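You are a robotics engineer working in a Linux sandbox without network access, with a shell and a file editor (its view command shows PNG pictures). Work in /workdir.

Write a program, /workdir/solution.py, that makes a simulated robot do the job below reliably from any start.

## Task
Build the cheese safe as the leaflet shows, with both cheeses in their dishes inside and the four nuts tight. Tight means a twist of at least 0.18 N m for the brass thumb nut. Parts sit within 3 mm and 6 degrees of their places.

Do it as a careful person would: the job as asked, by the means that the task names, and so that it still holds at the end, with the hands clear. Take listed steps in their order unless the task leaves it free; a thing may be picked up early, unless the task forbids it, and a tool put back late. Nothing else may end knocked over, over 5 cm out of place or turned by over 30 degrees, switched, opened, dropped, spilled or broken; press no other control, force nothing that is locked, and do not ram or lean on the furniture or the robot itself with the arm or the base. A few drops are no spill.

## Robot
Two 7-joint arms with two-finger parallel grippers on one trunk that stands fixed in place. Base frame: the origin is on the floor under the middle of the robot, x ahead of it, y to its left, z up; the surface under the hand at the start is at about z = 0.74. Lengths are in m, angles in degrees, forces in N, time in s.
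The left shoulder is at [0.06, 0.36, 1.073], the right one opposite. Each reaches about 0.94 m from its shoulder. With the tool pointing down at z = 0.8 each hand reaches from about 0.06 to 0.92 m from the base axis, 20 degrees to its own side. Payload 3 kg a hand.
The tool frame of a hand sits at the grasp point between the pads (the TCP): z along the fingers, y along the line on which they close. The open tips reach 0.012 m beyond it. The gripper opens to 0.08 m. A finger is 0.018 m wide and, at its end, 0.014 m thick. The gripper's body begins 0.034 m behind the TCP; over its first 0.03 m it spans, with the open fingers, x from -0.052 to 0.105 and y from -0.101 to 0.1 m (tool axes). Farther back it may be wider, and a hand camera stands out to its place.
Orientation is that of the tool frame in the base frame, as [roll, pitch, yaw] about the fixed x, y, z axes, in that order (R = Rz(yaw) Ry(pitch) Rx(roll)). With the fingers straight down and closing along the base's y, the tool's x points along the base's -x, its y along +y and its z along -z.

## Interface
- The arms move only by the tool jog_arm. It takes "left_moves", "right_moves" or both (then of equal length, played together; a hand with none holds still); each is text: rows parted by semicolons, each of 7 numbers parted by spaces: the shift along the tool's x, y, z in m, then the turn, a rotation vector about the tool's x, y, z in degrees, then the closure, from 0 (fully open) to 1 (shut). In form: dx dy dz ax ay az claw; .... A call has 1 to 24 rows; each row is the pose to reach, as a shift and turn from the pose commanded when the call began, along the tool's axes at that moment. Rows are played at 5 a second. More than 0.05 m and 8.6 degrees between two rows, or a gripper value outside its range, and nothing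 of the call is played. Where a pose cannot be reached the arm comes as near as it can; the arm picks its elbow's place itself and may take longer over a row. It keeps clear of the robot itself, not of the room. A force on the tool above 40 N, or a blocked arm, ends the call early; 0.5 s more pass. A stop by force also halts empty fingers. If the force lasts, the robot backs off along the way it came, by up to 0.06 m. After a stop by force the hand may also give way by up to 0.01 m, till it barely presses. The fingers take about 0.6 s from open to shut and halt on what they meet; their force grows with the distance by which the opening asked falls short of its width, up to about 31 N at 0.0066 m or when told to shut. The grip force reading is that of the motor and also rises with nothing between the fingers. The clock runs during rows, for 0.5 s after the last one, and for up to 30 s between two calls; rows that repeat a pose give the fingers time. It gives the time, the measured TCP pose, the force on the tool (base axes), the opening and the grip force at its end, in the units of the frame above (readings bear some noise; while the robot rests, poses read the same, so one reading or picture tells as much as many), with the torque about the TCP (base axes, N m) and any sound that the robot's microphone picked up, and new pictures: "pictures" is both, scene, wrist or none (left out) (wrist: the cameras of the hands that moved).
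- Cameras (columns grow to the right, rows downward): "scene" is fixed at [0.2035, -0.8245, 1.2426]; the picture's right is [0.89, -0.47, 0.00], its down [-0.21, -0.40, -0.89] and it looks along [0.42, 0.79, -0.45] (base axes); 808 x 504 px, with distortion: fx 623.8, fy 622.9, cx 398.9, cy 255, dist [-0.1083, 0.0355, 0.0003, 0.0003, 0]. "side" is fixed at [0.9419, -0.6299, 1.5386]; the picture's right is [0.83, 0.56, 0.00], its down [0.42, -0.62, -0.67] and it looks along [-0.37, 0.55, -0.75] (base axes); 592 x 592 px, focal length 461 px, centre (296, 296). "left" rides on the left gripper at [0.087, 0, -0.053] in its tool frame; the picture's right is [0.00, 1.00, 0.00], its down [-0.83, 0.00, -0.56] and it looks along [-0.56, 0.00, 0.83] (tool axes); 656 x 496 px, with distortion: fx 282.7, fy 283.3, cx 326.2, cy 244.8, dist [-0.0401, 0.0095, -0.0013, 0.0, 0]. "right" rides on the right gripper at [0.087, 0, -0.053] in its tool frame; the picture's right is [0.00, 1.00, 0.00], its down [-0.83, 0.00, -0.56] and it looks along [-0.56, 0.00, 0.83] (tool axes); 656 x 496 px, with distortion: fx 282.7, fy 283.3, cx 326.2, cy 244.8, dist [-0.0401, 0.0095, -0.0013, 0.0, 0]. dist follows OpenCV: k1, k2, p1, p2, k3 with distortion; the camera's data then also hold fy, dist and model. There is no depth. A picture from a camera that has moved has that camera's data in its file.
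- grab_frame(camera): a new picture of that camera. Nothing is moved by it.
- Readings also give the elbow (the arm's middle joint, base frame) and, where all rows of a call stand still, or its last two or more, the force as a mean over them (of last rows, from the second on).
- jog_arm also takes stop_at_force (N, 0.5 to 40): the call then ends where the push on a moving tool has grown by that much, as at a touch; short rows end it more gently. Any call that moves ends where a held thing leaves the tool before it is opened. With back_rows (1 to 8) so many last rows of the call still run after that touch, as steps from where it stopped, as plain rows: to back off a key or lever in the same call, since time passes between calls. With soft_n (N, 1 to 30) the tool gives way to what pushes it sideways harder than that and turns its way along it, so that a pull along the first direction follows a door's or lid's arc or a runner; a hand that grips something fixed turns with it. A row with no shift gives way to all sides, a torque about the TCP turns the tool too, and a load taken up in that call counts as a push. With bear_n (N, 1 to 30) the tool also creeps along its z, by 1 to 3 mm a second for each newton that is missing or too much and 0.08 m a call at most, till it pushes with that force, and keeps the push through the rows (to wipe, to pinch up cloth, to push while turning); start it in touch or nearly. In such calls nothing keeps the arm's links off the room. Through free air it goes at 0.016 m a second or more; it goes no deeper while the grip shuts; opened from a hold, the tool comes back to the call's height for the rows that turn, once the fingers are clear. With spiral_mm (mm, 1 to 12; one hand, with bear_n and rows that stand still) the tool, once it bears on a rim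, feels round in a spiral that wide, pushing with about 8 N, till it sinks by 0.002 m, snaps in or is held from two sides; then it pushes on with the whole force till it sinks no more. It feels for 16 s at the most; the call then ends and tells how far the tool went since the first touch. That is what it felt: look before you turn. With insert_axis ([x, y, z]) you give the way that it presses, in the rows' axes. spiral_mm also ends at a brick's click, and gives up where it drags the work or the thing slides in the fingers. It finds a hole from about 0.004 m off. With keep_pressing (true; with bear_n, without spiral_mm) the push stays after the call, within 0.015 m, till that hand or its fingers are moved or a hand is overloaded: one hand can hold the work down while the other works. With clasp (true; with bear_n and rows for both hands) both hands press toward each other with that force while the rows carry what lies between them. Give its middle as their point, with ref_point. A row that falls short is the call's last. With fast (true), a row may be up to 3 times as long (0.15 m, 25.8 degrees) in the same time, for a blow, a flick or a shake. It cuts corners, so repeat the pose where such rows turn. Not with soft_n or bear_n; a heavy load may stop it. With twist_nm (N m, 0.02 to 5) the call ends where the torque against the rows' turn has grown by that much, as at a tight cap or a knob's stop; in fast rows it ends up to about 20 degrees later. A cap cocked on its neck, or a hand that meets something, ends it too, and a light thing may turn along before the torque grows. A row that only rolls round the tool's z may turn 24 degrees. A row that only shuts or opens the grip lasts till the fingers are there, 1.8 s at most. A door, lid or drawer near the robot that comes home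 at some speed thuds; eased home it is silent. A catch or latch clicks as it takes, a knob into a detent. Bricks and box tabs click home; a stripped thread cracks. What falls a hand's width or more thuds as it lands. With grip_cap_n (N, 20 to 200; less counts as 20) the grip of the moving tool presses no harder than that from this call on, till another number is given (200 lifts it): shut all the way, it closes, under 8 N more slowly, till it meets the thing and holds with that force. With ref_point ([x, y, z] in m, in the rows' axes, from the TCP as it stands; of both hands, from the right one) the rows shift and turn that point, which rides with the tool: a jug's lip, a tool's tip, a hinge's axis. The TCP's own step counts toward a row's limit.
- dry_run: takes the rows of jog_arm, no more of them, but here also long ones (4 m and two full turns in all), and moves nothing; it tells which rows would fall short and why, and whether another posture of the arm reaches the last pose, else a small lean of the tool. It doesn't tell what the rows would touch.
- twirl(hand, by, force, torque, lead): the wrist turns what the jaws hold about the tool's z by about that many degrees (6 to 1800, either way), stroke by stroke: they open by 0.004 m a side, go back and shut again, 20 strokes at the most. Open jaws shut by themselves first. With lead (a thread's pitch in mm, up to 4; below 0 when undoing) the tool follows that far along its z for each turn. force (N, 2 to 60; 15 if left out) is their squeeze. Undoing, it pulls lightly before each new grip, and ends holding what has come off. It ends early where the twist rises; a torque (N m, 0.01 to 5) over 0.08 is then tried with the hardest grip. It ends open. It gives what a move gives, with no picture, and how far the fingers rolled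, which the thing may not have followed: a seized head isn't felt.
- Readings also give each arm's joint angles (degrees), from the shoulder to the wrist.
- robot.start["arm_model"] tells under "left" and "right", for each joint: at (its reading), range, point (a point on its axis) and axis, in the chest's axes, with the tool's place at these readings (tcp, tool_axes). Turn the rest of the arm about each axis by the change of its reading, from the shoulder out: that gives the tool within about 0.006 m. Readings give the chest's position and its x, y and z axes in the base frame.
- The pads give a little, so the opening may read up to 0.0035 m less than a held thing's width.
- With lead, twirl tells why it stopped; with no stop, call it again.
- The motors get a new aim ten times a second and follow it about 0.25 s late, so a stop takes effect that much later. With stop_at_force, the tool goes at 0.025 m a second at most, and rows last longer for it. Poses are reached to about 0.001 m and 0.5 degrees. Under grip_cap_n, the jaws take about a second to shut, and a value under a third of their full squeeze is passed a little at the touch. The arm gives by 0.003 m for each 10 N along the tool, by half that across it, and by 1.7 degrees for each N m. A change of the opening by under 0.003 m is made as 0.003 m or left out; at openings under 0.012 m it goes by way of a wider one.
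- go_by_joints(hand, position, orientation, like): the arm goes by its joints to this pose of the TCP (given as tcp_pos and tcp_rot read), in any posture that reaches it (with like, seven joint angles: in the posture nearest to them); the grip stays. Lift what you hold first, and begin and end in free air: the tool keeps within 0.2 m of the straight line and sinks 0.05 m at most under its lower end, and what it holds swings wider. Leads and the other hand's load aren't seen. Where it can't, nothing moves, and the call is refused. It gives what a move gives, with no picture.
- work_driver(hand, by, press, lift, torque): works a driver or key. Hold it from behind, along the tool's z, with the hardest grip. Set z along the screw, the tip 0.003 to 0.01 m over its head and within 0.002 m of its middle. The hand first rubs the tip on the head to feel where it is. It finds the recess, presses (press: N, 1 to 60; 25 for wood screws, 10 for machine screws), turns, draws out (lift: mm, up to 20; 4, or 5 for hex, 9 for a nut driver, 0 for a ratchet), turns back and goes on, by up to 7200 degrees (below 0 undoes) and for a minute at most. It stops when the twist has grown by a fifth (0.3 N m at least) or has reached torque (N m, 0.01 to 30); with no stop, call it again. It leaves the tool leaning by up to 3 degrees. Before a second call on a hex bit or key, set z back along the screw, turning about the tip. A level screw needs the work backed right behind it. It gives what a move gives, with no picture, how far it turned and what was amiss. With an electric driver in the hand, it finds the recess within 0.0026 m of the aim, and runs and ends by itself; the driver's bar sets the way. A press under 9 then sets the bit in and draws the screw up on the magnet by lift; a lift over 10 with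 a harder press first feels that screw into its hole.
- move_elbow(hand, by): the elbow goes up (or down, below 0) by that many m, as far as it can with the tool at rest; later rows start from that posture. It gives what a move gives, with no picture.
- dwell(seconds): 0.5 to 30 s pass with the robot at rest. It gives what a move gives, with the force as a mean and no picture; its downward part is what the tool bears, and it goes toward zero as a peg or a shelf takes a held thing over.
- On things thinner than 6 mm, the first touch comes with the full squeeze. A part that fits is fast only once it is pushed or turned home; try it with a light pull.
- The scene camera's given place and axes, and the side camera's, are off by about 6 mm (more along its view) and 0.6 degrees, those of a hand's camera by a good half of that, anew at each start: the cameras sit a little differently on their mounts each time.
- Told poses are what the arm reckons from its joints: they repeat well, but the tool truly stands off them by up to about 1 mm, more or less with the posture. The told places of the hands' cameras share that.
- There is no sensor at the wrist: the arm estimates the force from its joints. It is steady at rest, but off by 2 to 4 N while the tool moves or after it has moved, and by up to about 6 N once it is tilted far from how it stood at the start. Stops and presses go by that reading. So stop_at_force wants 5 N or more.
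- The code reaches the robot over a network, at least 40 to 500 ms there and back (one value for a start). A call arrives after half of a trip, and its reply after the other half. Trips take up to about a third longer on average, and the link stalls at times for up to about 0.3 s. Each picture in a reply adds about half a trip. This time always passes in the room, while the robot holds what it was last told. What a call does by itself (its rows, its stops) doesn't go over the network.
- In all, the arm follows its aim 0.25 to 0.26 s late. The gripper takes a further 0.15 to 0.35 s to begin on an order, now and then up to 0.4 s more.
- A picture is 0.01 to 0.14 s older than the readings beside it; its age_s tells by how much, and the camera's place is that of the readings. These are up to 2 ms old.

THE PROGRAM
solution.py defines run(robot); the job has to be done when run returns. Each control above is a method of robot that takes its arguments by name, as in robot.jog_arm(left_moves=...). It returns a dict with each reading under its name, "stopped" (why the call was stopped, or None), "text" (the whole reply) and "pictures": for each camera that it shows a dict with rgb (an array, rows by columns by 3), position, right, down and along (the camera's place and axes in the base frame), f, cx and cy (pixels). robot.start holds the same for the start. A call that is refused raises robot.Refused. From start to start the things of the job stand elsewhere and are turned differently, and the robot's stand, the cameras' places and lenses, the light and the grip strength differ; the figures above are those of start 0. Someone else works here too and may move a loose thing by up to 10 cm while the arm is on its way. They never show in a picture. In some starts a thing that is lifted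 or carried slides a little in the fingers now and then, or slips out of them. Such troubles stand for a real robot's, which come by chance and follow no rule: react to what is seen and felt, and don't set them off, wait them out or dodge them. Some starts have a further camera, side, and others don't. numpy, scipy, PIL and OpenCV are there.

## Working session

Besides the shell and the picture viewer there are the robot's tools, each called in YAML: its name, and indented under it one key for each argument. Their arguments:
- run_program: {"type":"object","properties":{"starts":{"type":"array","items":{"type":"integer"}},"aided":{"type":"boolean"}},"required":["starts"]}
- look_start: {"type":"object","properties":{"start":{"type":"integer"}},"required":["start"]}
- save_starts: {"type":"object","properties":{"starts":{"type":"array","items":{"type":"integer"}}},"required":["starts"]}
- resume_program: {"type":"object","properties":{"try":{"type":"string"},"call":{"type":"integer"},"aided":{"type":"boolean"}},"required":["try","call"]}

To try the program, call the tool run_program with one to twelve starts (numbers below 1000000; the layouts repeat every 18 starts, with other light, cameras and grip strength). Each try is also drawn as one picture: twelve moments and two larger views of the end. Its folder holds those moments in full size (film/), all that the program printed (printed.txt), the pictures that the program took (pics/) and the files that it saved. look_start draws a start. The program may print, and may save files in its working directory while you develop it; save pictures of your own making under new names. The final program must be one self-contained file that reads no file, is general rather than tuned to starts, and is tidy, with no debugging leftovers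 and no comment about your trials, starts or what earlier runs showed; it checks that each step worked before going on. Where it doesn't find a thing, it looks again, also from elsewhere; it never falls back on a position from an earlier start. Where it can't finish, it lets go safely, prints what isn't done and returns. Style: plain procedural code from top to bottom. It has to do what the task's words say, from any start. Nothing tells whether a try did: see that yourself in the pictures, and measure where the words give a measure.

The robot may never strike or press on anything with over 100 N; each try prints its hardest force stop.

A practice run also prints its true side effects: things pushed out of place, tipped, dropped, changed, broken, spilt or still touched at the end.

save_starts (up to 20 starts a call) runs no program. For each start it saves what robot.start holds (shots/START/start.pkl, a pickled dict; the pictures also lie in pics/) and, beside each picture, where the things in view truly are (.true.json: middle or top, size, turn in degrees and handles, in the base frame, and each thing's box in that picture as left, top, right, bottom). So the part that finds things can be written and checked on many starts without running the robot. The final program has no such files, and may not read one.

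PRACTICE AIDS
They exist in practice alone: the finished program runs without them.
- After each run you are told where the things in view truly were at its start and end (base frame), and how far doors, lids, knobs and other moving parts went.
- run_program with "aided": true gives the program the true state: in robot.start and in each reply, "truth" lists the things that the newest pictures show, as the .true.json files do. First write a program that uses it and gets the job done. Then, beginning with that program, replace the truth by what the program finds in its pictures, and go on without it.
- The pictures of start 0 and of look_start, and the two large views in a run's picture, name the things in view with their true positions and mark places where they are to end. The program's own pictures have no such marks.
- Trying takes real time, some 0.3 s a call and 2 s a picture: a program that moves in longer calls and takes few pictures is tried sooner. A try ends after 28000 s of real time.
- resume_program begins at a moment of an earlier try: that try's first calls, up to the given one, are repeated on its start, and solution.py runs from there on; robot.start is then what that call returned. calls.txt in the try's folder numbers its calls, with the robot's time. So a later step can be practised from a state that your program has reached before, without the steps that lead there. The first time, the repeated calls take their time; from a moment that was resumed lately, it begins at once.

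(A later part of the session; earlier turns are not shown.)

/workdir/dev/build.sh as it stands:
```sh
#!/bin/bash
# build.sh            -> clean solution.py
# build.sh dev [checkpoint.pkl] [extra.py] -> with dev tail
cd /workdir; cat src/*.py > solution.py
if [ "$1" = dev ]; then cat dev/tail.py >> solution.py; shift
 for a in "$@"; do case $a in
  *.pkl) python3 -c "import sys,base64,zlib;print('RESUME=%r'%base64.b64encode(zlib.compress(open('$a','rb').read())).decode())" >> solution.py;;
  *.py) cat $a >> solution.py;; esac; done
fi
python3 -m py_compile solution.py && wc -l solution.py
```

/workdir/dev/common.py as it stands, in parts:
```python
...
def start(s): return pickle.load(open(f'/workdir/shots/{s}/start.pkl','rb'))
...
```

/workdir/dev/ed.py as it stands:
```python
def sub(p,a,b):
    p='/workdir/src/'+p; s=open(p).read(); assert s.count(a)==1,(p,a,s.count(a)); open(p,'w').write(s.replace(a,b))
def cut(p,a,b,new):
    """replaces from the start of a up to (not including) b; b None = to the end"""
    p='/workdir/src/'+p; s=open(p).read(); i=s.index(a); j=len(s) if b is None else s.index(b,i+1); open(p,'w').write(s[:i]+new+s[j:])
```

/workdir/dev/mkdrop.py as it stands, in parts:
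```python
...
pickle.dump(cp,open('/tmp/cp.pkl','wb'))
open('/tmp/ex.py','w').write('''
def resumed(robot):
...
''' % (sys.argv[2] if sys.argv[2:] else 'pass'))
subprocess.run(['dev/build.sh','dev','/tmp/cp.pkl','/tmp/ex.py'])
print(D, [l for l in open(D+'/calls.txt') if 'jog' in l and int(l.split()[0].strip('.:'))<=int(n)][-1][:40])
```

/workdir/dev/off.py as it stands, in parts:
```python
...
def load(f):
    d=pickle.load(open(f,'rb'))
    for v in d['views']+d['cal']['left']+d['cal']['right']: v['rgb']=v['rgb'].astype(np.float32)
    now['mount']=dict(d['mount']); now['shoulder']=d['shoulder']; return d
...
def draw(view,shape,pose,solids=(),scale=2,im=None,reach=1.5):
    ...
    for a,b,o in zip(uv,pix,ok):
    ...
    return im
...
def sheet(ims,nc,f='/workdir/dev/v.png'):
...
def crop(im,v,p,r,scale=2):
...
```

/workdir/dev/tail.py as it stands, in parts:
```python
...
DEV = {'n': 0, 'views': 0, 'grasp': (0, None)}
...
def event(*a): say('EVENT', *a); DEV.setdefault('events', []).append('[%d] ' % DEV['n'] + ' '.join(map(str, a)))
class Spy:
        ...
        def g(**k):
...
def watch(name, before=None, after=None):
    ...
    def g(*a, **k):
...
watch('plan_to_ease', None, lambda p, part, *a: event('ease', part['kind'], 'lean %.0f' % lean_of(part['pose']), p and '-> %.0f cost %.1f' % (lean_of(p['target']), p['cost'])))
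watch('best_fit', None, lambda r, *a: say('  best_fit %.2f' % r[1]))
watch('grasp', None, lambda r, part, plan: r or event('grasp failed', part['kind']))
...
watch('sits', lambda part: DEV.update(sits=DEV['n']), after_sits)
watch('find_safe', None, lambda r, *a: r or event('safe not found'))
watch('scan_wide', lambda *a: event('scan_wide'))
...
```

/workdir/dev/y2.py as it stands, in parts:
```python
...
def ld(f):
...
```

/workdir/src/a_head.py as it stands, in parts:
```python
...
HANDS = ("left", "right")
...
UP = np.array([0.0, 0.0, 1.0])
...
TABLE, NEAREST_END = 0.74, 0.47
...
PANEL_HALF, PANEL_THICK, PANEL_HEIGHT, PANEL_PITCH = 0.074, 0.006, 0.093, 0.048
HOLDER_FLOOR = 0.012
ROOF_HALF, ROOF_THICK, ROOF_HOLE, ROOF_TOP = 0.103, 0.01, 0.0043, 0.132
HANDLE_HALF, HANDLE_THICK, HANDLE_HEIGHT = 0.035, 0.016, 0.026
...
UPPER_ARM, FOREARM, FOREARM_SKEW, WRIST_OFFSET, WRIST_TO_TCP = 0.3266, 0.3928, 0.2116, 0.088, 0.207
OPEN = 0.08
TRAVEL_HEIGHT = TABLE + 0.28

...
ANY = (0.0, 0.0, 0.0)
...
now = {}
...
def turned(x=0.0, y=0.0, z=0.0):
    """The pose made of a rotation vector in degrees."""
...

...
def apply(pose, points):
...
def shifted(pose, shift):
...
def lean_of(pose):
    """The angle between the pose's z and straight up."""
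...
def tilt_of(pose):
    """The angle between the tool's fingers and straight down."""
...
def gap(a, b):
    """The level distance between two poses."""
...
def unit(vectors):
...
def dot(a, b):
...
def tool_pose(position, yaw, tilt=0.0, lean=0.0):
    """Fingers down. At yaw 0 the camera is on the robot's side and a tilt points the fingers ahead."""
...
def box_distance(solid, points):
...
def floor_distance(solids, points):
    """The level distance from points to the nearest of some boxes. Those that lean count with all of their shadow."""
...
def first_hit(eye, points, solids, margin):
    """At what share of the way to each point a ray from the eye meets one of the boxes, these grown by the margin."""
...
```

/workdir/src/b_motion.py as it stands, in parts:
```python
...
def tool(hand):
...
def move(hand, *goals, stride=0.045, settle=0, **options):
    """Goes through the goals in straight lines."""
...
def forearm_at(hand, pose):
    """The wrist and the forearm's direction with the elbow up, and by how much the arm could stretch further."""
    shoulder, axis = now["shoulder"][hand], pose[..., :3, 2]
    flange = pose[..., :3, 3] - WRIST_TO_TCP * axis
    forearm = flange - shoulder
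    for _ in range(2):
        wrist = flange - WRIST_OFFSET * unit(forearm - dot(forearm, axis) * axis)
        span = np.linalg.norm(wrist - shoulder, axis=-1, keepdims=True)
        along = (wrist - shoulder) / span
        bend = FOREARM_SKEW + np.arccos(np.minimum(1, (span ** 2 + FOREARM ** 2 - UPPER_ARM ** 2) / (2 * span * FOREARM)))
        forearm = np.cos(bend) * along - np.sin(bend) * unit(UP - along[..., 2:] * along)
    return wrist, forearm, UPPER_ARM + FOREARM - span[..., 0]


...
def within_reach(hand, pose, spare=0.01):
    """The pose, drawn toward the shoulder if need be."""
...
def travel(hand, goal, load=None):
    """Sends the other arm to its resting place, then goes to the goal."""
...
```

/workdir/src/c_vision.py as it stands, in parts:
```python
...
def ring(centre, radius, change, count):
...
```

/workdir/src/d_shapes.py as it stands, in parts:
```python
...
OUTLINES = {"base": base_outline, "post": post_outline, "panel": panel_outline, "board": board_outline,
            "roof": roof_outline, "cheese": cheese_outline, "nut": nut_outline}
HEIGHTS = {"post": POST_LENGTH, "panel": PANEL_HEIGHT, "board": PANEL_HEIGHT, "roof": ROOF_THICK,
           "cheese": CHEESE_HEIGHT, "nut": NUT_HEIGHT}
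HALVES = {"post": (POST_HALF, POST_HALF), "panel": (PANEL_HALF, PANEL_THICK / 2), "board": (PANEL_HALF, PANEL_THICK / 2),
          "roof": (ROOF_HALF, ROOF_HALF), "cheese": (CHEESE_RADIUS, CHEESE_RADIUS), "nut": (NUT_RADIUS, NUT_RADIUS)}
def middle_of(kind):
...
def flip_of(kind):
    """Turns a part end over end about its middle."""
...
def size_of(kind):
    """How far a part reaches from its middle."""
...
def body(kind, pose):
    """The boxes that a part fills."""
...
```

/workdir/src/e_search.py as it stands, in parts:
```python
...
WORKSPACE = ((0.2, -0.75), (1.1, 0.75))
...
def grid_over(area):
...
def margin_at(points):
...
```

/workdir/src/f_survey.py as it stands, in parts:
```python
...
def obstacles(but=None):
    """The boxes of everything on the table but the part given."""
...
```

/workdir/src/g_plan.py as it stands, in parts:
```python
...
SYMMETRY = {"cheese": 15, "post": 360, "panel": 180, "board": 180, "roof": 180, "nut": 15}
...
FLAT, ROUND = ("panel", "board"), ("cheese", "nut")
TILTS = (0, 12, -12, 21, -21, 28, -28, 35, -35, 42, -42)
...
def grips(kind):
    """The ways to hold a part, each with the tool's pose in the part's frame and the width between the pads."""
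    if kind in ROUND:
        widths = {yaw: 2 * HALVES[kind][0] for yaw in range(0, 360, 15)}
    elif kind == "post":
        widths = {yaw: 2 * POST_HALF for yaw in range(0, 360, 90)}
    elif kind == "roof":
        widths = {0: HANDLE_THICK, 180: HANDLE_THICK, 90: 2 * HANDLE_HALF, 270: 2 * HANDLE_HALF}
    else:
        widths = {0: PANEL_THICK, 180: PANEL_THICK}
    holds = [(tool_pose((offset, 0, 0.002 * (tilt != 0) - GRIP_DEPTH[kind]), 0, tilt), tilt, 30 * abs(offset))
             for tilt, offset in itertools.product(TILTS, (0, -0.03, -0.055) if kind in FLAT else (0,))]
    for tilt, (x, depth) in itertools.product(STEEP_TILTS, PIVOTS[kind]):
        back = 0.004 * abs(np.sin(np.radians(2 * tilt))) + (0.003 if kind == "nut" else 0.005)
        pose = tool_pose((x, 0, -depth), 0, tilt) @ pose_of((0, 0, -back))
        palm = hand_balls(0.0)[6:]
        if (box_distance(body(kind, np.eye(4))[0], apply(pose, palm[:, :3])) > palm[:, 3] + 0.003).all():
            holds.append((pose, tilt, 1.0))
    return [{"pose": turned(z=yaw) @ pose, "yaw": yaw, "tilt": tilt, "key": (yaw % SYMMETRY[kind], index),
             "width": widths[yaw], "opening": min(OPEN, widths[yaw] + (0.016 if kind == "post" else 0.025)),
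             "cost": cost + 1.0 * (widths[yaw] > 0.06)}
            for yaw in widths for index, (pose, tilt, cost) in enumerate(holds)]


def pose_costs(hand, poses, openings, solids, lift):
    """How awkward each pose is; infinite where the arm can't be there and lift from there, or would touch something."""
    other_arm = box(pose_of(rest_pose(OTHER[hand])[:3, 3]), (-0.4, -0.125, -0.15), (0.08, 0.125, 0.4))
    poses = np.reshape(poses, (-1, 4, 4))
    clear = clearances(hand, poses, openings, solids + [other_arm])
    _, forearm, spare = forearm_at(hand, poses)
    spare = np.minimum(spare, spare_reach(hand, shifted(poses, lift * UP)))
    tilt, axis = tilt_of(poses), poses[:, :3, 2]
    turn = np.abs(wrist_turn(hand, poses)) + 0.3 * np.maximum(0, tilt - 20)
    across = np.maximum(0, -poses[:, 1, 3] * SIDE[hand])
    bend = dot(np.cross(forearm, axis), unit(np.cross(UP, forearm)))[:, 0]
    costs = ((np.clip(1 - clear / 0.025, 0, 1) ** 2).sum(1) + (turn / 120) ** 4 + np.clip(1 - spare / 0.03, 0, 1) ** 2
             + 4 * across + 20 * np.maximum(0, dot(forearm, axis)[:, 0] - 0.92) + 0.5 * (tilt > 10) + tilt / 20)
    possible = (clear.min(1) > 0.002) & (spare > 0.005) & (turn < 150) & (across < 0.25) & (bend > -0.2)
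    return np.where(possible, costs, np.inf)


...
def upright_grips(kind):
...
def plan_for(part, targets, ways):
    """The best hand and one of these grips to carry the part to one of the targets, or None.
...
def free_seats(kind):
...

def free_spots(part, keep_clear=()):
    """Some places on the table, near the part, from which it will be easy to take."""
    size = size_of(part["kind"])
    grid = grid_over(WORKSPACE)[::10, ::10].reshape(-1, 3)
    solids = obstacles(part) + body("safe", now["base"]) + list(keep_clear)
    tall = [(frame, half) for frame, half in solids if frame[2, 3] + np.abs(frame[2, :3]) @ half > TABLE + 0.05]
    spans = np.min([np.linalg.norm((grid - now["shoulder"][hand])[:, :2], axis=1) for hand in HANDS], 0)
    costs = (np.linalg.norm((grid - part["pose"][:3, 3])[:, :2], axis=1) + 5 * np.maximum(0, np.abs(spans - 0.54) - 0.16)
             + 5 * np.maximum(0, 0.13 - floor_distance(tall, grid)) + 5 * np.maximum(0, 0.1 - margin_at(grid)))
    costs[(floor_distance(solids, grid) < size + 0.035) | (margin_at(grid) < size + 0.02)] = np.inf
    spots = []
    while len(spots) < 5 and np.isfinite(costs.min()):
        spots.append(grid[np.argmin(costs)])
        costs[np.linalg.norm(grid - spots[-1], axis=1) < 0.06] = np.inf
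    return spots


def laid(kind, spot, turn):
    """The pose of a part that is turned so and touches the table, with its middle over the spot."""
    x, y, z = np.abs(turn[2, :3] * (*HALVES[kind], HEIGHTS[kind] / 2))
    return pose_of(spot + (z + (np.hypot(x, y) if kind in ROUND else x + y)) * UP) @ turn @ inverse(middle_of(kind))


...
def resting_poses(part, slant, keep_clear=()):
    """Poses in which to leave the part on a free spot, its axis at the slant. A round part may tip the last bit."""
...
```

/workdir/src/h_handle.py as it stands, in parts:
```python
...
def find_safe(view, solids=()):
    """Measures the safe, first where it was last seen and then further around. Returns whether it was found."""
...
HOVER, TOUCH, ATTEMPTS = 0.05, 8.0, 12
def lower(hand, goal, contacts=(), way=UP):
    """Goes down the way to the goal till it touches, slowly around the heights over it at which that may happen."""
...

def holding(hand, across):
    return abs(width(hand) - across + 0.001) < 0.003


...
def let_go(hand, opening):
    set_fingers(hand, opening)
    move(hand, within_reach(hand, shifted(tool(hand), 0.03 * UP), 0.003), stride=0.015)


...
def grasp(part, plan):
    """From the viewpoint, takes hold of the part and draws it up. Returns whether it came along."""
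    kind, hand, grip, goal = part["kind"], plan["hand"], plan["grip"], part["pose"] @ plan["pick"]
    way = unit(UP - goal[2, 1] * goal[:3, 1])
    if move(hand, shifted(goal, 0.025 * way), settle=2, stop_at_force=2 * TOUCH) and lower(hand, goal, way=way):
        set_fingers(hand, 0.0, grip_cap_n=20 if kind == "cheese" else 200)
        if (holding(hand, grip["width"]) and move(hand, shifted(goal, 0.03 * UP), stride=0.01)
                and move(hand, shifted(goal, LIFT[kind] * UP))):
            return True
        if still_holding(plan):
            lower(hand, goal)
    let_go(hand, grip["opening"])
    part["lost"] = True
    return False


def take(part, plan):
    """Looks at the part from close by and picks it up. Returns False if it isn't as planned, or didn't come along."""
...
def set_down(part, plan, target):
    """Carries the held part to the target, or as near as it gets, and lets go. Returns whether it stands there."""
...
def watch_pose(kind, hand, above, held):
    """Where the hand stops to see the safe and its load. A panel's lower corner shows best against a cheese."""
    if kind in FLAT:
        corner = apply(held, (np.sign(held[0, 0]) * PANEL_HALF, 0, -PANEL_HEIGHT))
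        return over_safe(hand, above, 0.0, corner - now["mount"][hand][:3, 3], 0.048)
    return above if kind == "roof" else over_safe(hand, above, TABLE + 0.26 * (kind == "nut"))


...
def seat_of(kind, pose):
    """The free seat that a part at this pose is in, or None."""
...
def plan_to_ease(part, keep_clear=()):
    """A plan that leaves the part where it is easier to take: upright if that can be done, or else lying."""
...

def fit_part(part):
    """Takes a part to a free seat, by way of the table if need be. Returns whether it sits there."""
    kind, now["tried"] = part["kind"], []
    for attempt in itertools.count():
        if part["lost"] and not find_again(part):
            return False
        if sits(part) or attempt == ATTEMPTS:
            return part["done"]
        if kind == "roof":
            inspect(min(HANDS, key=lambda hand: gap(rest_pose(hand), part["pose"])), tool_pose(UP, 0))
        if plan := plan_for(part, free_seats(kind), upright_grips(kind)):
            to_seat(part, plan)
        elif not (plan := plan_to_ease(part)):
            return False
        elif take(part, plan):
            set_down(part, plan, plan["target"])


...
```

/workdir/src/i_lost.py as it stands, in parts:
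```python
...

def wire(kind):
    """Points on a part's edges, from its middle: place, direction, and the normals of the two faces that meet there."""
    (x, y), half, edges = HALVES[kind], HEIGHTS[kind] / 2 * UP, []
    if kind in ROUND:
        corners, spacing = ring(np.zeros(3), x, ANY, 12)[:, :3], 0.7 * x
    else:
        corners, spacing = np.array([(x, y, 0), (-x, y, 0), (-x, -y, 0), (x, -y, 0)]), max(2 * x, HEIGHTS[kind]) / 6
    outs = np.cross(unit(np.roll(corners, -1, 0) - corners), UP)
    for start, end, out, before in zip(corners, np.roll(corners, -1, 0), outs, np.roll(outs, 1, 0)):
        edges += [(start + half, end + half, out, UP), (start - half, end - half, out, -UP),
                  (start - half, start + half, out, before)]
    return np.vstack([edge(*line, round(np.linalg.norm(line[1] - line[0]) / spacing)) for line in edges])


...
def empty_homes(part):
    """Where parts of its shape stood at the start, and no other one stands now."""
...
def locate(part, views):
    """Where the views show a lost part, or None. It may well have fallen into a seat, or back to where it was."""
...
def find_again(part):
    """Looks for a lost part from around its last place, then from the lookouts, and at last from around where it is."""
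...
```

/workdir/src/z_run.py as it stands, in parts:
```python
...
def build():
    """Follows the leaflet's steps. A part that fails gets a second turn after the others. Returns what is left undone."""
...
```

```bash
cd /workdir; cat dev/y4.py; cat dev/x5.py; ls dev; ls runs/021_*/drop* | wc -l
```

```text
exec(open('/workdir/dev/y2.py').read().split("if __name__")[0])
import os
CF='/workdir/dev/hunts_%s.pkl'%sys.argv[1]
C=pickle.load(open(CF,'rb')) if os.path.exists(CF) else {}
_hunt=hunt; _bf=best_fit
def hunt(*a):
    if f not in C: C[f]=_hunt(*a)
    return C[f]
def best_fit(*a):
    r=_bf(*a); LOG.append(r[1]); return r
ims=[]; tag=sys.argv[1]; SURE=2
for k in sys.argv[2:]:
  for f in sorted(glob.glob('/workdir/runs/021_*/drop*_%s.pkl'%k if '/' not in k else '/workdir/runs/021_start%s*'%k)):
    first=pickle.load(open(sorted(glob.glob(os.path.dirname(f)+'/cp*.pkl'))[0],'rb'))
    homes=[v for v in (pickle.load(open(g,'rb')) for g in sorted(glob.glob(os.path.dirname(f)+'/v0[34]*.pkl'))) if v['now']['parts']][0]['now']['parts']
    d=ld(f); V=d['views']; p=d['part']; kind=p['kind']; t=time.time(); LOG=[]
    now['parts'].append(p); S=obstacles(p)
    def empty_homes(part): return [o['pose'] for o in homes if HALVES[o['kind']]==HALVES[kind] and all(gap(o['pose'],t['pose'])>0.02 for t in parts() if t is not part)]
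    q,s=locate(p,V,0.12); t=time.time()-t
    name=f.split('start')[1][:-4]; m=q@middle_of(kind)
    print(name,'%.0fs known %.2f hunt %.2f'%(t,*LOG),'lean %.0f low %.0f off %.0f'%(lean_of(q),heights_over(relief([]),kind,m[None]).min()*1e3,gap(m,p['pose'])*1e3),flush=True)
    for v in V[:2]:
        im=cv2.resize(crop(draw(v,OUTLINES[kind],q,S,2),v,m[:3,3],{'nut':35,'cheese':70}.get(kind,120),2),(190,190),interpolation=cv2.INTER_AREA); cv2.putText(im,name,(2,14),0,.4,(255,0,0),1); ims.append(im)
pickle.dump(C,open(CF,'wb'))
sheet(ims,8,'/workdir/dev/%s.png'%tag)
# simulates the planner's ease stages for fallen parts at random places in the 18 layouts
exec(open('/workdir/dev/fake.py').read())
kind=sys.argv[1]; leans=[int(a) for a in sys.argv[2].split(',')]; rng=np.random.default_rng(1); res=[]
for s in map(int,sys.argv[3:]) if sys.argv[3:] else range(18):
  for lean in leans:
    fake(s); now['tried']=[]; t0=time.time()
    for p in parts(): p.update(home=p['pose'],lost=False)
    now['base']=shifted(now['base'],best_shift()); part=parts(kind)[rng.integers(len(parts(kind)))]
    for k in STEPS:
        for p in parts(k):
            if p is part: break
            p['pose']=free_seats(k)[0]; p['done']=True
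        if k==kind: break
    while True:
        spot=part['home'][:3,3]*(1,1,0)+TABLE*UP+np.r_[rng.normal(size=2)*0.08,0]
        pose=laid(kind,spot,turned(z=rng.uniform(0,360))@turned(y=lean)); m=pose@middle_of(kind)
        pts=apply(m,wire(kind)[:,:3])
        if floor_distance(obstacles(part),pts).min()>0.001 and margin_at(pts).min()>0.01: break
    part['pose']=pose; out=['%d lean %d at %.2f %.2f room %.0f:'%(s,lean,*spot[:2],floor_distance(obstacles(part),pts).min()*1e3)]; ok=False
    for _ in range(5):
        pl=plan_for(part,free_seats(kind),upright_grips(kind))
        if pl: out.append('SEAT %.0f'%pl['cost']); ok=True; break
        pl=plan_to_ease(part)
        if not pl: out.append('NONE'); break
        T=pl['target']; out.append('%s g%d (%.0f>%.0f) ->%.0f/%.0f'%(pl['hand'][0],pl['grip']['tilt'],tilt_of(part['pose']@pl['pick']),tilt_of(T@pl['grip']['pose']),lean_of(T),pl['cost']))
        if kind in ROUND:
            T=min(levelled(kind,T),key=lambda q:-q[:3,2]@T[:3,2]); T=laid(kind,(T@middle_of(kind))[:3,3]*(1,1,0)+TABLE*UP,pose_of((0,0,0))@np.block([[T[:3,:3],np.zeros((3,1))],[np.array([[0,0,0,1.]])]]))
        part['pose']=shifted(T,np.r_[rng.normal(size=2)*0.001,0])
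    res.append(ok); print(' '.join(out),'%.0fs'%(time.time()-t0),flush=True)
print(kind,sum(res),len(res))
a.png
b.png
build.sh
bundle.py
c.png
common.py
drop_half.py
dropper.py
e1.py
e2.py
e20.py
e21.py
e3.py
e4.py
e5.py
ed.py
ex_flip.py
fake.py
geom.py
hunts_a.pkl
hunts_b.pkl
hunts_c.pkl
leaf.pkl
lib0.py
m_left0.png
m_left1.png
m_right0.png
m_right1.png
m_scene0.png
m_scene1.png
mk_fake.py
mkdrop.py
notwirl.py
off.py
show.py
sv.py
t_survey.py
tab.py
tab.txt
tail.py
v.png
v2.png
x1.py
x10.py
x11.py
x12.py
x13.py
x14.py
x15.py
x16.py
x17.py
x18.py
x19.py
x19b.py
x2.py
x20.py
x21.py
x3.py
x4.py
x5.py
x6.py
x7.py
x8.py
x9.py
y1.py
y2.py
y3.py
y4.py
y5.py
y6.py
z1.py
z2.py
z3.py
z4.py
z5.py
z6.py
57
```

```bash
cd /workdir; mkdir -p dev/cases; cat > dev/cases.py <<'E'
# cases.py mk | loc PATTERN : library of dropped parts
exec(open('/workdir/dev/off.py').read())
import os
def pic(v): return (255*(np.clip(v['rgb'][:,:,::-1],0,255)/255.)**0.85).astype(np.uint8)
def case(f):
    d=pickle.load(open(f,'rb')); now.update(d['now']); now['margin']=now['margin'].astype(np.float32); now['tried']=[]
    for v in d['views']: v['rgb']=v['rgb'].astype(np.float32)
    d['part']=now['parts'][d['index']]; d['name']=os.path.basename(f)[:-4]; return d
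def save(name,st,index,views,truth,src):
    for p in st['parts']: p.setdefault('lost',False)
    pickle.dump(dict(now=st,index=index,views=views,truth=truth,src=src),open('/workdir/dev/cases/%s_%s.pkl'%(st['parts'][index]['kind'],name),'wb'))
def found(d): return pickle.load(open('/workdir/dev/cases/%s.loc'%d['name'],'rb'))
if sys.argv[1:2]==['mk21']:
    for f in sorted(glob.glob('runs/021_*/drop*.pkl')):
        d=pickle.load(open(f,'rb')); D=os.path.dirname(f); n=os.path.basename(f)[4:7]; cp=pickle.load(open(D+'/cp%s.pkl'%n,'rb'))
        homes=[v for v in (pickle.load(open(g,'rb')) for g in sorted(glob.glob(D+'/v0[34]*.pkl'))) if v['now']['parts']][0]['now']['parts']
        p=d['part']; p['lost']=True; cp['parts'].append(p)
        for k in set(h['kind'] for h in homes):
            hs=[h['pose'] for h in homes if h['kind']==k]; ps=[q for q in cp['parts'] if q['kind']==k]
            for q in sorted(ps,key=lambda q:min(np.linalg.norm(q['pose']-h) for h in hs)):
                i=int(np.argmin([np.linalg.norm((q['pose']-h)[:2,3]) for h in hs])); q['home']=hs.pop(i)
        save(D.split('start')[1]+'_'+n,cp,len(cp['parts'])-1,d['views'],None,(D,int(n)))
if sys.argv[1:2]==['mk']:
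    import re
    for D in sorted(glob.glob('runs/%s_*'%sys.argv[2])):
        L=open(D+'/log.txt').read()
        for a,b in re.findall(r'\[(\d+)\] CHECKPOINT find_again.*?\[(\d+)\] EVENT   ->',L,re.S):
            cp=pickle.load(open(D+'/cp%03d.pkl'%int(a),'rb')); vs=[pickle.load(open(g,'rb')) for g in sorted(glob.glob(D+'/v*.pkl')) if int(a)<int(g[-7:-4])<=int(b)]
            p=vs[0]['locals'].get('part'); i=[k for k,q in enumerate(cp['parts']) if p is not None and np.allclose(q['pose'],p['pose'])]
            if i: save(D.split('start')[1]+'_%03d'%int(a),cp,i[0],[{k:x for k,x in v.items() if k not in('now','locals')} for v in vs[:3]],vs[2]['truth'],(D,int(a)))
if sys.argv[1:2]==['loc']:
    _bf=best_fit
    def best_fit(*a):
        r=_bf(*a); LOG.append(r[1]); return r
    for f in sorted(sum([glob.glob('dev/cases/%s*.pkl'%k) for k in sys.argv[2:]],[])):
        d=case(f); p=d['part']; LOG=[]; t=time.time()
        if gap(p['pose'],now['base'])<0.15: find_safe(d['views'][-1])
        q=locate(p,d['views']); pickle.dump(q,open(f[:-4]+'.loc','wb'))
        print(d['name'],'%.0fs'%(time.time()-t),np.round(LOG,2),None if q is None else 'lean %.0f z %.0f'%(lean_of(q),((q@middle_of(p['kind']))[2,3]-TABLE)*1e3),flush=True)
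E
export OMP_NUM_THREADS=1; python3 dev/cases.py mk21; python3 dev/cases.py mk 027; ls dev/cases | cut -d_ -f1 | uniq -c; (python3 dev/cases.py loc board panel > /tmp/l1.txt 2>&1 &) ; python3 dev/cases.py loc post nut cheese roof > /tmp/l2.txt 2>&1; sleep 60; cat /tmp/l1.txt | paste - - | column -t
```

```text
     14 board
     13 cheese
     21 nut
     17 panel
     18 post
      2 roof
Still running in the background as job /tmp/bash_jobs.1000/618495efaebf (pid 8030).
```

```bash
cd /workdir; sleep 120; cat /tmp/l1.txt | paste - - ; cat /tmp/l2.txt | paste - - ; pgrep -f cases.py
```

```text
board_115_167 17s [0.47 0.86] lean 89 z 1	board_199_164 17s [0.41 0.84] lean 91 z 31
board_200_267 0s [0.78] lean 0 z 59	board_203_218 1s [0.87] lean 0 z 75
board_206_170 17s [0.44 0.84] lean 0 z 46	board_209_202 17s [0.73 0.49] lean 0 z 74
board_210_169 17s [0.42 0.84] lean 69 z 21	board_213_167 0s [0.76] lean 0 z 57
board_214_224 17s [0.53 0.69] lean 90 z 74	board_215_278 16s [0.7  0.55] lean 6 z 57
board_400_224 16s [0.71 0.55] lean 6 z 58	board_402_210 16s [0.41 0.58] lean 93 z 51
board_404_338 16s [0.27 0.75] lean 19 z 54	board_405_233 16s [0.74 0.63] lean 0 z 57
panel_115_183 1s [0.97] lean 0 z 58	panel_199_180 15s [0.28 0.91] lean 0 z 76
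panel_200_282 0s [0.97] lean 0 z 58	panel_203_236 0s [0.95] lean 0 z 58
panel_206_186 0s [0.89] lean 0 z 59	panel_209_219 15s [0.56 0.46] lean 0 z 74
panel_210_187 1s [0.94] lean 0 z 74	panel_213_183 16s [0.16 0.8 ] lean 104 z 27
panel_214_241 17s [0.19 0.84] lean 0 z 76	panel_215_294 17s [0.27 0.93] lean 0 z 76
panel_400_277 17s [0.21 0.84] lean 91 z 17	panel_400_303 1s [0.97] lean 0 z 58
panel_404_372 1s [0.96] lean 6 z 58	panel_404_409 1s [0.84] lean 0 z 58
panel_405_268 17s [0.34 0.89] lean 93 z 33	panel_405_287 17s [0.29 0.63] lean 84 z 36
panel_405_305 1s [0.77] lean 0 z 58	
cheese_115_065 21s [0.68 0.7 ] lean 1 z 17	cheese_200_061 21s [0.67 0.69] lean 0 z 18
cheese_203_063 22s [0.75 0.74] lean 1 z 43	cheese_206_063 2s [0.8] lean 0 z 19
cheese_209_068 21s [0.66 0.66] lean 1 z 43	cheese_210_067 20s [0.73 0.74] lean 14 z 25
cheese_213_062 20s [0.74 0.75] lean 12 z 48	cheese_214_064 2s [0.78] lean 13 z 49
cheese_402_085 20s [0.64 0.64] lean 1 z 18	cheese_403_070 20s [0.72 0.73] lean 1 z 18
cheese_404_040 20s [0.65 0.65] lean 1 z 18	cheese_404_078 20s [0.63 0.62] lean 0 z 18
cheese_405_100 20s [0.7  0.71] lean 1 z 19	nut_115_048 22s [0.39 0.87] lean 4 z 30
nut_115_201 2s [0.86] lean 1 z 7	nut_199_043 23s [0.52 0.63] lean 3 z 18
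nut_199_199 2s [0.91] lean 2 z 7	nut_200_042 24s [0.36 0.83] lean 178 z 31
nut_200_299 2s [0.87] lean 1 z 8	nut_203_043 3s [0.83] lean 178 z 8
nut_203_255 2s [0.89] lean 2 z 8	nut_206_043 2s [0.86] lean 0 z 7
nut_209_047 2s [0.87] lean 1 z 7	nut_209_239 2s [0.83] lean 2 z 7
nut_210_049 2s [0.89] lean 1 z 7	nut_210_204 3s [0.88] lean 1 z 7
nut_213_041 2s [0.86] lean 3 z 8	nut_213_203 2s [0.89] lean 1 z 146
nut_214_044 2s [0.88] lean 180 z 8	nut_214_259 21s [0.44 0.86] lean 2 z 36
nut_215_047 2s [0.86] lean 16 z 147	nut_215_313 20s [0.39 0.82] lean 18 z 36
nut_401_306 2s [0.85] lean 2 z 7	nut_404_569 20s [0.2 0.9] lean 0 z 166
post_115_133 13s [0.18 0.88] lean 84 z 17	post_199_087 13s [0.28 0.9 ] lean 0 z 62
post_200_233 0s [0.89] lean 0 z 62	post_203_175 1s [0.92] lean 0 z 62
post_206_135 13s [0.22 0.81] lean 115 z 31	post_209_166 14s [0.3 0.9] lean 0 z 61
post_210_135 14s [0.24 0.89] lean 0 z 61	post_213_134 14s [0.31 0.87] lean 0 z 62
post_214_188 13s [0.17 0.7 ] lean 89 z 11	post_215_123 13s [0.21 0.87] lean 89 z 11
post_400_152 0s [0.91] lean 0 z 61	post_403_107 13s [0.24 0.88] lean 86 z 38
post_404_117 0s [0.82] lean 0 z 61	post_404_172 13s [0.17 0.89] lean 0 z 72
post_404_203 0s [0.84] lean 90 z 11	post_404_226 13s [0.71 0.81] lean 0 z 50
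post_404_255 0s [0.85] lean 90 z 11	post_405_145 0s [0.89] lean 0 z 62
roof_404_466 2s [0.82] lean 0 z 4	roof_404_480 2s [0.84] lean 0 z 4
```

```bash
cd /workdir; python3 - <<'E'
exec(open('dev/ed.py').read())
sub('a_head.py','''HOLDER_FLOOR = 0.012
''','''FRAME_BAR, GAUZE_HALF = 0.014, 0.001
HOLDER_FLOOR = 0.012
''')
sub('a_head.py','''OPEN = 0.08
''','''OPEN, FINGER_TIP, FINGER_HALF = 0.08, 0.012, 0.009
''')
cut('g_plan.py','''    return [{"pose": turned(z=yaw) @ pose''','''def pose_costs''','''    ways = [{"pose": turned(z=yaw) @ pose, "yaw": yaw, "tilt": tilt, "key": (yaw % SYMMETRY[kind], index),
             "width": widths[yaw], "opening": min(OPEN, widths[yaw] + (0.016 if kind == "post" else 0.025)),
             "cost": cost + 1.0 * (widths[yaw] > 0.06), "shallow": False}
            for yaw in widths for index, (pose, tilt, cost) in enumerate(holds)]
    return ways + pinches() if kind == "panel" else ways


def tip_on(pose, normal):
    """The tool's pose, drawn back along the normal till its shut fingers just touch the plane through its TCP."""
    return shifted(pose, normal * (np.abs(normal @ pose[:3, :3]) @ (FINGER_HALF, 0, FINGER_TIP)))


def pinches():
    """Ways to hold a gauze panel that lies flat: by a side bar of its frame, with one fingertip on the gauze."""
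    ways = []
    for yaw, end, tilt in itertools.product((0, 180), (1, -1), (45, -45, 60, -60, 75, -75, 90, -90)):
        face = np.array([0, -np.sign(tilt), 0])
        pose = tool_pose((end * (PANEL_HALF - FRAME_BAR / 2), GAUZE_HALF * face[1], -0.03), 90, tilt)
        ways.append({"pose": turned(z=yaw) @ tip_on(pose, face), "yaw": yaw, "tilt": tilt, "key": ("bar", end, tilt),
                     "width": FRAME_BAR, "opening": FRAME_BAR + 0.008, "cost": 5.0, "shallow": True})
    return ways


''')
sub('g_plan.py','''    bend = dot(np.cross(forearm, axis), unit(np.cross(UP, forearm)))[:, 0]
''','''    level = unit(np.cross(UP, forearm))
    bend = (dot(np.cross(forearm, axis), level) - 0.25 * np.abs(dot(axis, level)))[:, 0]
''')
sub('g_plan.py','(bend > -0.2)','(bend > 0.05)')
sub('h_handle.py','''    if kind in FLAT:
        return plan_for(part, [home for home in empty_homes(part) if gap(home, part["pose"]) > 0.01], grips(kind))
''','''    if kind in FLAT:
        slots = [home for home in empty_homes(part) if gap(home, part["pose"]) > 0.01]
        return plan_for(part, slots, grips(kind)) or plan_for(part, resting_poses(part, 0), grips(kind))
''')
E
cat > dev/plans.py <<'E'
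sys_argv=__import__('sys').argv; pats=sys_argv[1:]; del sys_argv[1:]
exec(open('/workdir/dev/cases.py').read())
ims=[]
for f in sorted(sum([glob.glob('dev/cases/%s*.pkl'%k) for k in pats],[])):
    d=case(f); p=d['part']; kind=p['kind']; q=found(d); t=time.time()
    if q is None: print(d['name'],'not found'); continue
    p['pose']=q; out='IN SEAT' if seat_of(kind,q) is not None else None
    if not out and (pl:=plan_for(p,free_seats(kind),upright_grips(kind))): out='seat %.0f'%pl['cost']
    if not out and (pl:=plan_to_ease(p)): T=pl['target']; out='ease %s %s (%.0f>%.0f) ->%.0f z%.0f /%.0f'%(pl['hand'][0],pl['grip']['key'],tilt_of(q@pl['pick']),tilt_of(T@pl['grip']['pose']),lean_of(T),(T[2,3]-TABLE)*1e3,pl['cost'])
    if not out or not out.startswith(('seat','IN')) or pl['cost']>9: print(d['name'],'lean %.0f'%lean_of(q),out or 'NONE','%.0fs'%(time.time()-t),flush=True)
    if not out:
        m=q@middle_of(kind)
        for v in d['views'][:2]:
            im=cv2.resize(crop(draw(v,OUTLINES[kind],q,obstacles(p),2),v,m[:3,3],{'nut':60,'cheese':80}.get(kind,120),2),(280,280),interpolation=cv2.INTER_AREA); cv2.putText(im,d['name'],(2,14),0,.45,(255,0,0),1); ims.append(im)
if ims: sheet(ims,6)
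E
python3 dev/plans.py board panel post nut cheese roof
```

```text
board_115_167 lean 89 NONE 0s
board_199_164 lean 91 NONE 0s
board_210_169 lean 69 NONE 0s
board_214_224 lean 90 ease l (0, 23) (55>35) ->0 z105 /12 0s
board_402_210 lean 93 NONE 0s
nut_200_042 lean 178 ease l (0, 58) (24>47) ->108 z13 /9 11s
nut_203_043 lean 178 ease l (0, 58) (24>47) ->108 z13 /9 11s
nut_214_044 lean 180 ease r (0, 28) (45>27) ->108 z13 /9 11s
nut_215_313 lean 18 NONE 0s
panel_213_183 lean 104 ease l ('bar', -1, -60) (46>60) ->0 z93 /18 0s
panel_400_277 lean 91 ease r ('bar', 1, 45) (47>45) ->0 z93 /18 0s
panel_405_268 lean 93 NONE 0s
panel_405_287 lean 84 ease l ('bar', -1, -60) (24>60) ->0 z93 /18 0s
post_115_133 lean 84 NONE 1s
post_206_135 lean 115 ease r (270, 23) (13>12) ->90 z12 /7 1s
post_214_188 lean 89 ease l (270, 19) (13>12) ->90 z12 /7 1s
post_215_123 lean 89 NONE 1s
post_403_107 lean 86 NONE 1s
post_404_203 lean 90 ease l (180, 12) (35>55) ->0 z100 /11 0s
post_404_255 lean 90 ease l (0, 12) (35>55) ->0 z100 /11 0s
```

View /workdir/dev/v.png

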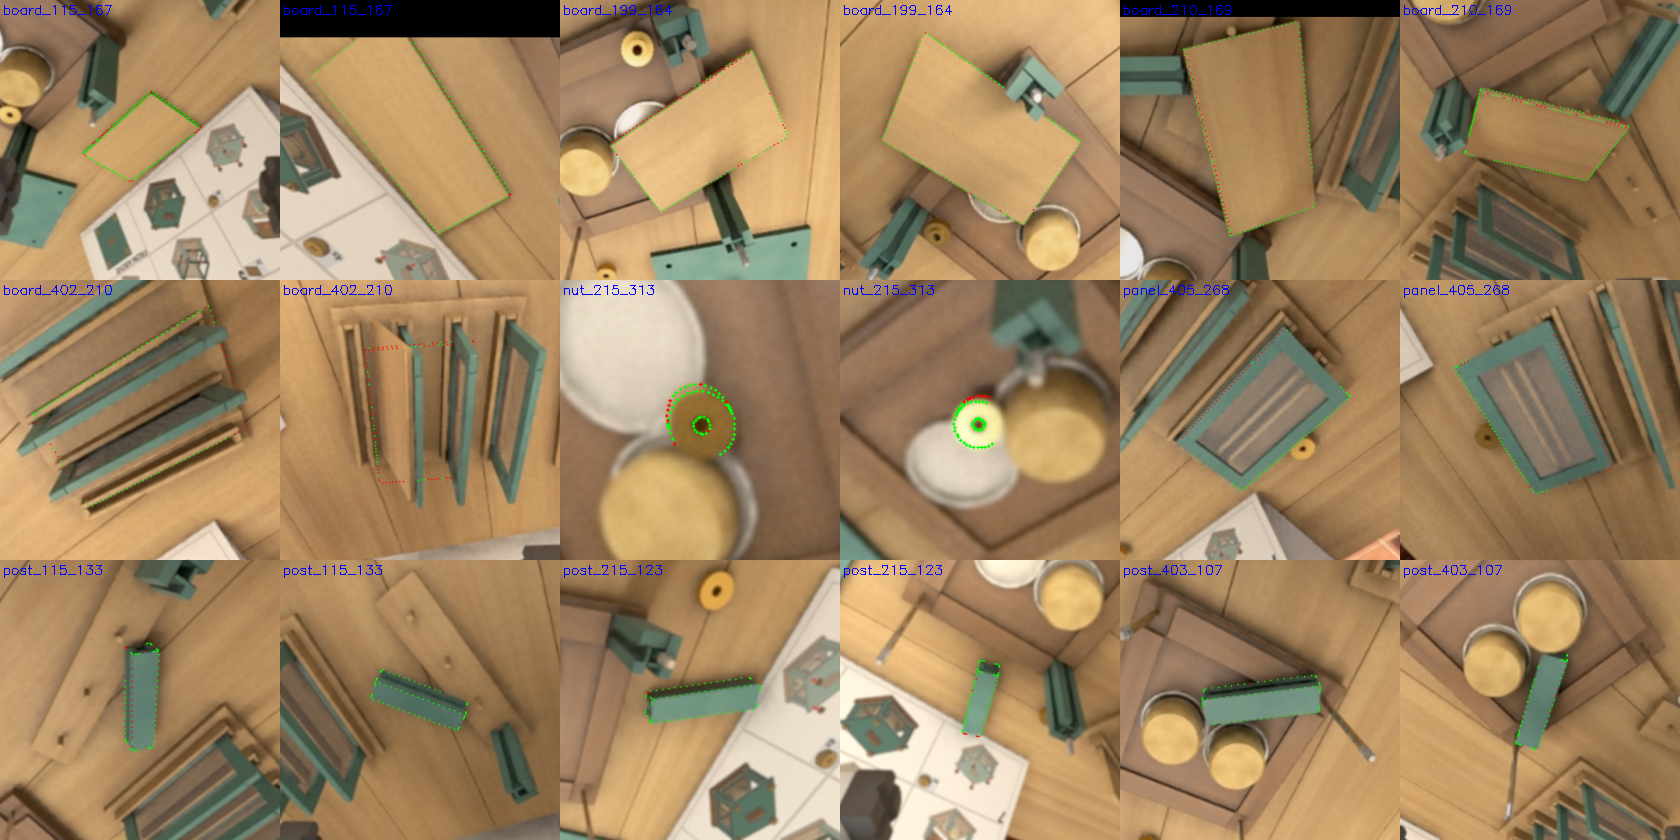

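```bash
cd /workdir; python3 - <<'E'
exec(open('dev/ed.py').read())
cut('g_plan.py','def free_spots','def laid','''def spots_for(part, keep_clear=()):
    """Places all over the table, how awkward each would be for the part, and how much room it would have to spare."""
    grid = grid_over(WORKSPACE)[::10, ::10].reshape(-1, 3)
    solids = obstacles(part) + body("safe", now["base"]) + list(keep_clear)
    tall = [(frame, half) for frame, half in solids if frame[2, 3] + np.abs(frame[2, :3]) @ half > TABLE + 0.05]
    spans = np.min([np.linalg.norm((grid - now["shoulder"][hand])[:, :2], axis=1) for hand in HANDS], 0)
    costs = (np.linalg.norm((grid - part["pose"][:3, 3])[:, :2], axis=1) + 5 * np.maximum(0, np.abs(spans - 0.54) - 0.16)
             + 5 * np.maximum(0, 0.13 - floor_distance(tall, grid)) + 5 * np.maximum(0, 0.1 - margin_at(grid)))
    return grid, costs, np.minimum(floor_distance(solids, grid) - 0.035, margin_at(grid) - 0.02) - size_of(part["kind"])


def free_spots(part, keep_clear=()):
    """Some places on the table, near the part, from which it will be easy to take."""
    grid, costs, room = spots_for(part, keep_clear)
    costs[room < 0] = np.inf
    spots = []
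    while len(spots) < 5 and np.isfinite(costs.min()):
        spots.append(grid[np.argmin(costs)])
        costs[np.linalg.norm(grid - spots[-1], axis=1) < 0.06] = np.inf
    return spots


''')
open('src/g_plan.py','a').write('''def presses(part):
    """Poses of the tool with its shut fingers on top of the part, and how far each is from the part's middle."""
    kind, middle = part["kind"], part["pose"] @ middle_of(part["kind"])
    points = apply(middle, np.vstack([np.zeros(3), np.eye(3), -np.eye(3)]) * 0.6 * (*HALVES[kind], HEIGHTS[kind] / 2))
    tops = [point + (1 - first_hit(point + UP, point[None], body(kind, part["pose"]), 0)[0]) * UP for point in points]
    poses = [tip_on(tool_pose(top, yaw, tilt), UP) for top in tops for yaw in range(0, 360, 30) for tilt in TILTS]
    return np.array(poses), np.array([gap(pose, middle) for pose in poses])


def plan_to_drag(part):
    """A hand, its pose on top of the part, and a straight slide that leaves the part with more room. Or None."""
    middle, solids, (poses, offsets) = part["pose"] @ middle_of(part["kind"]), obstacles(part), presses(part)
    rim = apply(middle, wire(part["kind"], 25)[:, :3])
    grid, costs, room = spots_for(part)
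    shifts = (grid - middle[:3, 3]) * (1, 1, 0)
    lengths = np.linalg.norm(shifts, axis=1)
    order = np.argsort(costs + 5 * np.maximum(0, -room))
    for shift in shifts[order[(lengths[order] > 0.025) & (lengths[order] < 0.16)]]:
        clear = np.array([box_distance(solid, rim + np.linspace(0, 1, 30)[:, None, None] * shift).min(1) for solid in solids])
        if (clear < np.minimum(0.002, clear[:, :1] - 0.002)).any() or margin_at(middle[:3, 3] + shift) < 0.05:
            continue
        costs = np.array([sum(pose_costs(hand, shifted(poses, share * shift), 0.0, solids, 0.05)
                              for share in np.linspace(0, 1, 4)) + 300 * offsets for hand in HANDS])
        if np.isfinite(costs.min()):
            hand, index = np.unravel_index(np.argmin(costs), costs.shape)
            return HANDS[hand], poses[index], shift
    return None


''')
sub('i_lost.py','def wire(kind):','def wire(kind, count=6):')
sub('i_lost.py','''ring(np.zeros(3), x, ANY, 12)[:, :3], 0.7 * x''','''ring(np.zeros(3), x, ANY, 12)[:, :3], 0.7 * x''')
sub('i_lost.py','max(2 * x, HEIGHTS[kind]) / 6','max(2 * x, HEIGHTS[kind]) / count')
sub('h_handle.py','''def holding(hand''','''def press_on(hand, goal):
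    """Lowers the fingertips onto what they should meet at the goal, and presses lightly. Returns whether they met it."""
    lower(hand, shifted(goal, -0.005 * UP), (0.005, 0.012))
    return -0.004 < (tool(hand) - goal)[2, 3] < 0.008 and move(hand, shifted(tool(hand), -0.0012 * UP), settle=1)


def holding(hand''')
sub('h_handle.py','''    move(hand, within_reach(hand, shifted(tool(hand), 0.03 * UP), 0.003), stride=0.015)''','''    move(hand, within_reach(hand, shifted(tool(hand), 0.03 * unit(UP - tool(hand)[:3, 2])), 0.003), stride=0.015)''')
sub('h_handle.py','''    if move(hand, shifted(goal, 0.025 * way), settle=2, stop_at_force=2 * TOUCH) and lower(hand, goal, way=way):
''','''    way = UP if grip["shallow"] else way
    if (move(hand, shifted(goal, 0.025 * way), settle=2, stop_at_force=2 * TOUCH)
            and (press_on(hand, goal) if grip["shallow"] else lower(hand, goal, way=way))):
''')
sub('h_handle.py','''def fit_part(part):''','''def drag(part):
    """Presses on a part that the fingers can't get round, and slides it toward more room. Returns False if it can't."""
    plan = plan_to_drag(part)
    if plan:
        hand, goal, shift = plan
        now["opening"][hand] = 0.0
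        if travel(hand, within_reach(hand, shifted(goal, HOVER * UP), 0.003)) and press_on(hand, goal):
            move(hand, shifted(tool(hand), shift), stride=0.005, stop_at_force=2 * TOUCH)
        part["pose"], part["lost"] = shifted(part["pose"], (tool(hand) - goal)[:3, 3] * (1, 1, 0)), True
        let_go(hand, 0.0)
    return bool(plan)


def fit_part(part):''')
sub('h_handle.py','''        elif not (plan := plan_to_ease(part)):
            return False
        elif take(part, plan):
            set_down(part, plan, plan["target"])
''','''        elif plan := plan_to_ease(part):
            if take(part, plan):
                set_down(part, plan, plan["target"])
        elif not drag(part):
            return False
''')
sub('../dev/plans.py','''    if not out or not out.startswith''','''    if not out and (dr:=plan_to_drag(p)):
        out='drag %s tilt %.0f off %.0f by %s'%(dr[0],tilt_of(dr[1]),1e3*gap(dr[1],q@middle_of(kind)),np.round(dr[2][:2]*1e3)); p['pose']=shifted(q,dr[2]); pl=plan_to_ease(p); out+=' then '+('%s %.0f'%(pl['grip']['key'],pl['cost']) if pl else 'NONE'); pl=dict(cost=0)
    if not out or not out.startswith''')
sub('../dev/tail.py',"watch('best_fit'","watch('plan_to_drag', None, lambda r, part: event('drag', part['kind'], r and (r[0], 'tilt %.0f' % tilt_of(r[1]), r[2][:2] * 1e3)))\nwatch('best_fit'")
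E
python3 dev/plans.py board panel post nut_215
```

```text
board_115_167 lean 89 drag left tilt 0 off 0 by [-23.  91.] then NONE 1s
board_199_164 lean 91 drag left tilt 0 off 44 by [-107.  -79.] then NONE 1s
board_210_169 lean 69 NONE 2s
board_214_224 lean 90 ease l (0, 23) (55>35) ->0 z105 /12 0s
board_402_210 lean 93 NONE 5s
nut_215_313 lean 18 drag left tilt 0 off 8 by [-83. -32.] then (0, 2) 4 23s
panel_213_183 lean 104 ease l ('bar', -1, -60) (46>60) ->0 z93 /18 0s
panel_400_277 lean 91 ease r ('bar', 1, 45) (47>45) ->0 z93 /18 0s
panel_405_268 lean 93 drag left tilt 21 off 0 by [-18. 157.] then NONE 1s
panel_405_287 lean 84 ease l ('bar', -1, -60) (24>60) ->0 z93 /18 0s
post_115_133 lean 84 drag left tilt 21 off 0 by [ 15. 159.] then (0, 55) 8 2s
post_206_135 lean 115 ease r (270, 23) (13>12) ->90 z12 /7 1s
post_214_188 lean 89 ease l (270, 19) (13>12) ->90 z12 /7 1s
post_215_123 lean 89 drag right tilt 21 off 0 by [-20. -71.] then NONE 4s
post_403_107 lean 86 drag left tilt 0 off 7 by [-21.  92.] then (180, 55) 8 3s
post_404_203 lean 90 ease l (180, 12) (35>55) ->0 z100 /11 0s
post_404_255 lean 90 ease l (0, 12) (35>55) ->0 z100 /11 0s
```

```bash
cd /workdir; python3 - <<'E'
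exec(open('dev/ed.py').read())
sub('h_handle.py','''        return plan_for(part, slots, grips(kind)) or plan_for(part, resting_poses(part, 0), grips(kind))
''','''        for _ in range(2):
            if plan := plan_for(part, slots, grips(kind)) or plan_for(part, resting_poses(part, 0), grips(kind)):
                return plan
            part["pose"] = part["pose"] @ flip_of(kind)
        return None
''')
E
cat > dev/mkcases.py <<'E'
# mkcases.py NAME... -> a solution that, resumed at any of these cases, recovers the lost part
import sys,pickle,os,subprocess,numpy as np,base64,zlib
S={}
for name in sys.argv[1:]:
    d=pickle.load(open('/workdir/dev/cases/%s.pkl'%name,'rb')); D,n=d['src']
    l=[l.split() for l in open(D+'/calls.txt') if 'jog' in l and int(l.split()[0])<=n][-1]
    st=d['now']; st['parts'][d['index']]['lost']=True; st['index']=d['index']; S[float(l[1])]=st; print(name,os.path.basename(D),l[0])
open('/tmp/ex.py','w').write('''
CASES=%r
def run(robot):
    import base64, zlib
    global RESUME
    S = pickle.loads(zlib.decompress(base64.b64decode(CASES)))
    RESUME = base64.b64encode(zlib.compress(pickle.dumps(S[min(S, key=lambda t: abs(t - robot.start['time']))]))); _run3(robot)
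def resumed(robot):
    DEV['show'] = 24; print(fit_part(now['parts'][now.pop('index')]))
'''.replace('\nCASES','\n_run3 = run\nCASES') % base64.b64encode(zlib.compress(pickle.dumps(S))).decode())
subprocess.run(['dev/build.sh','dev','/tmp/ex.py'])
E
python3 dev/plans.py panel_405; python3 dev/mkcases.py panel_400_277 panel_405_268 post_403_107 nut_203_043 post_115_133
```

```text
panel_405_268 lean 93 drag left tilt 21 off 0 by [-18. 157.] then NONE 1s
panel_405_287 lean 84 ease l ('bar', -1, -60) (24>60) ->0 z93 /18 0s
2123 solution.py
panel_400_277 027_start400 277
panel_405_268 027_start405 268
post_403_107 027_start403 107
nut_203_043 021_start203 42
post_115_133 021_start115 132
```

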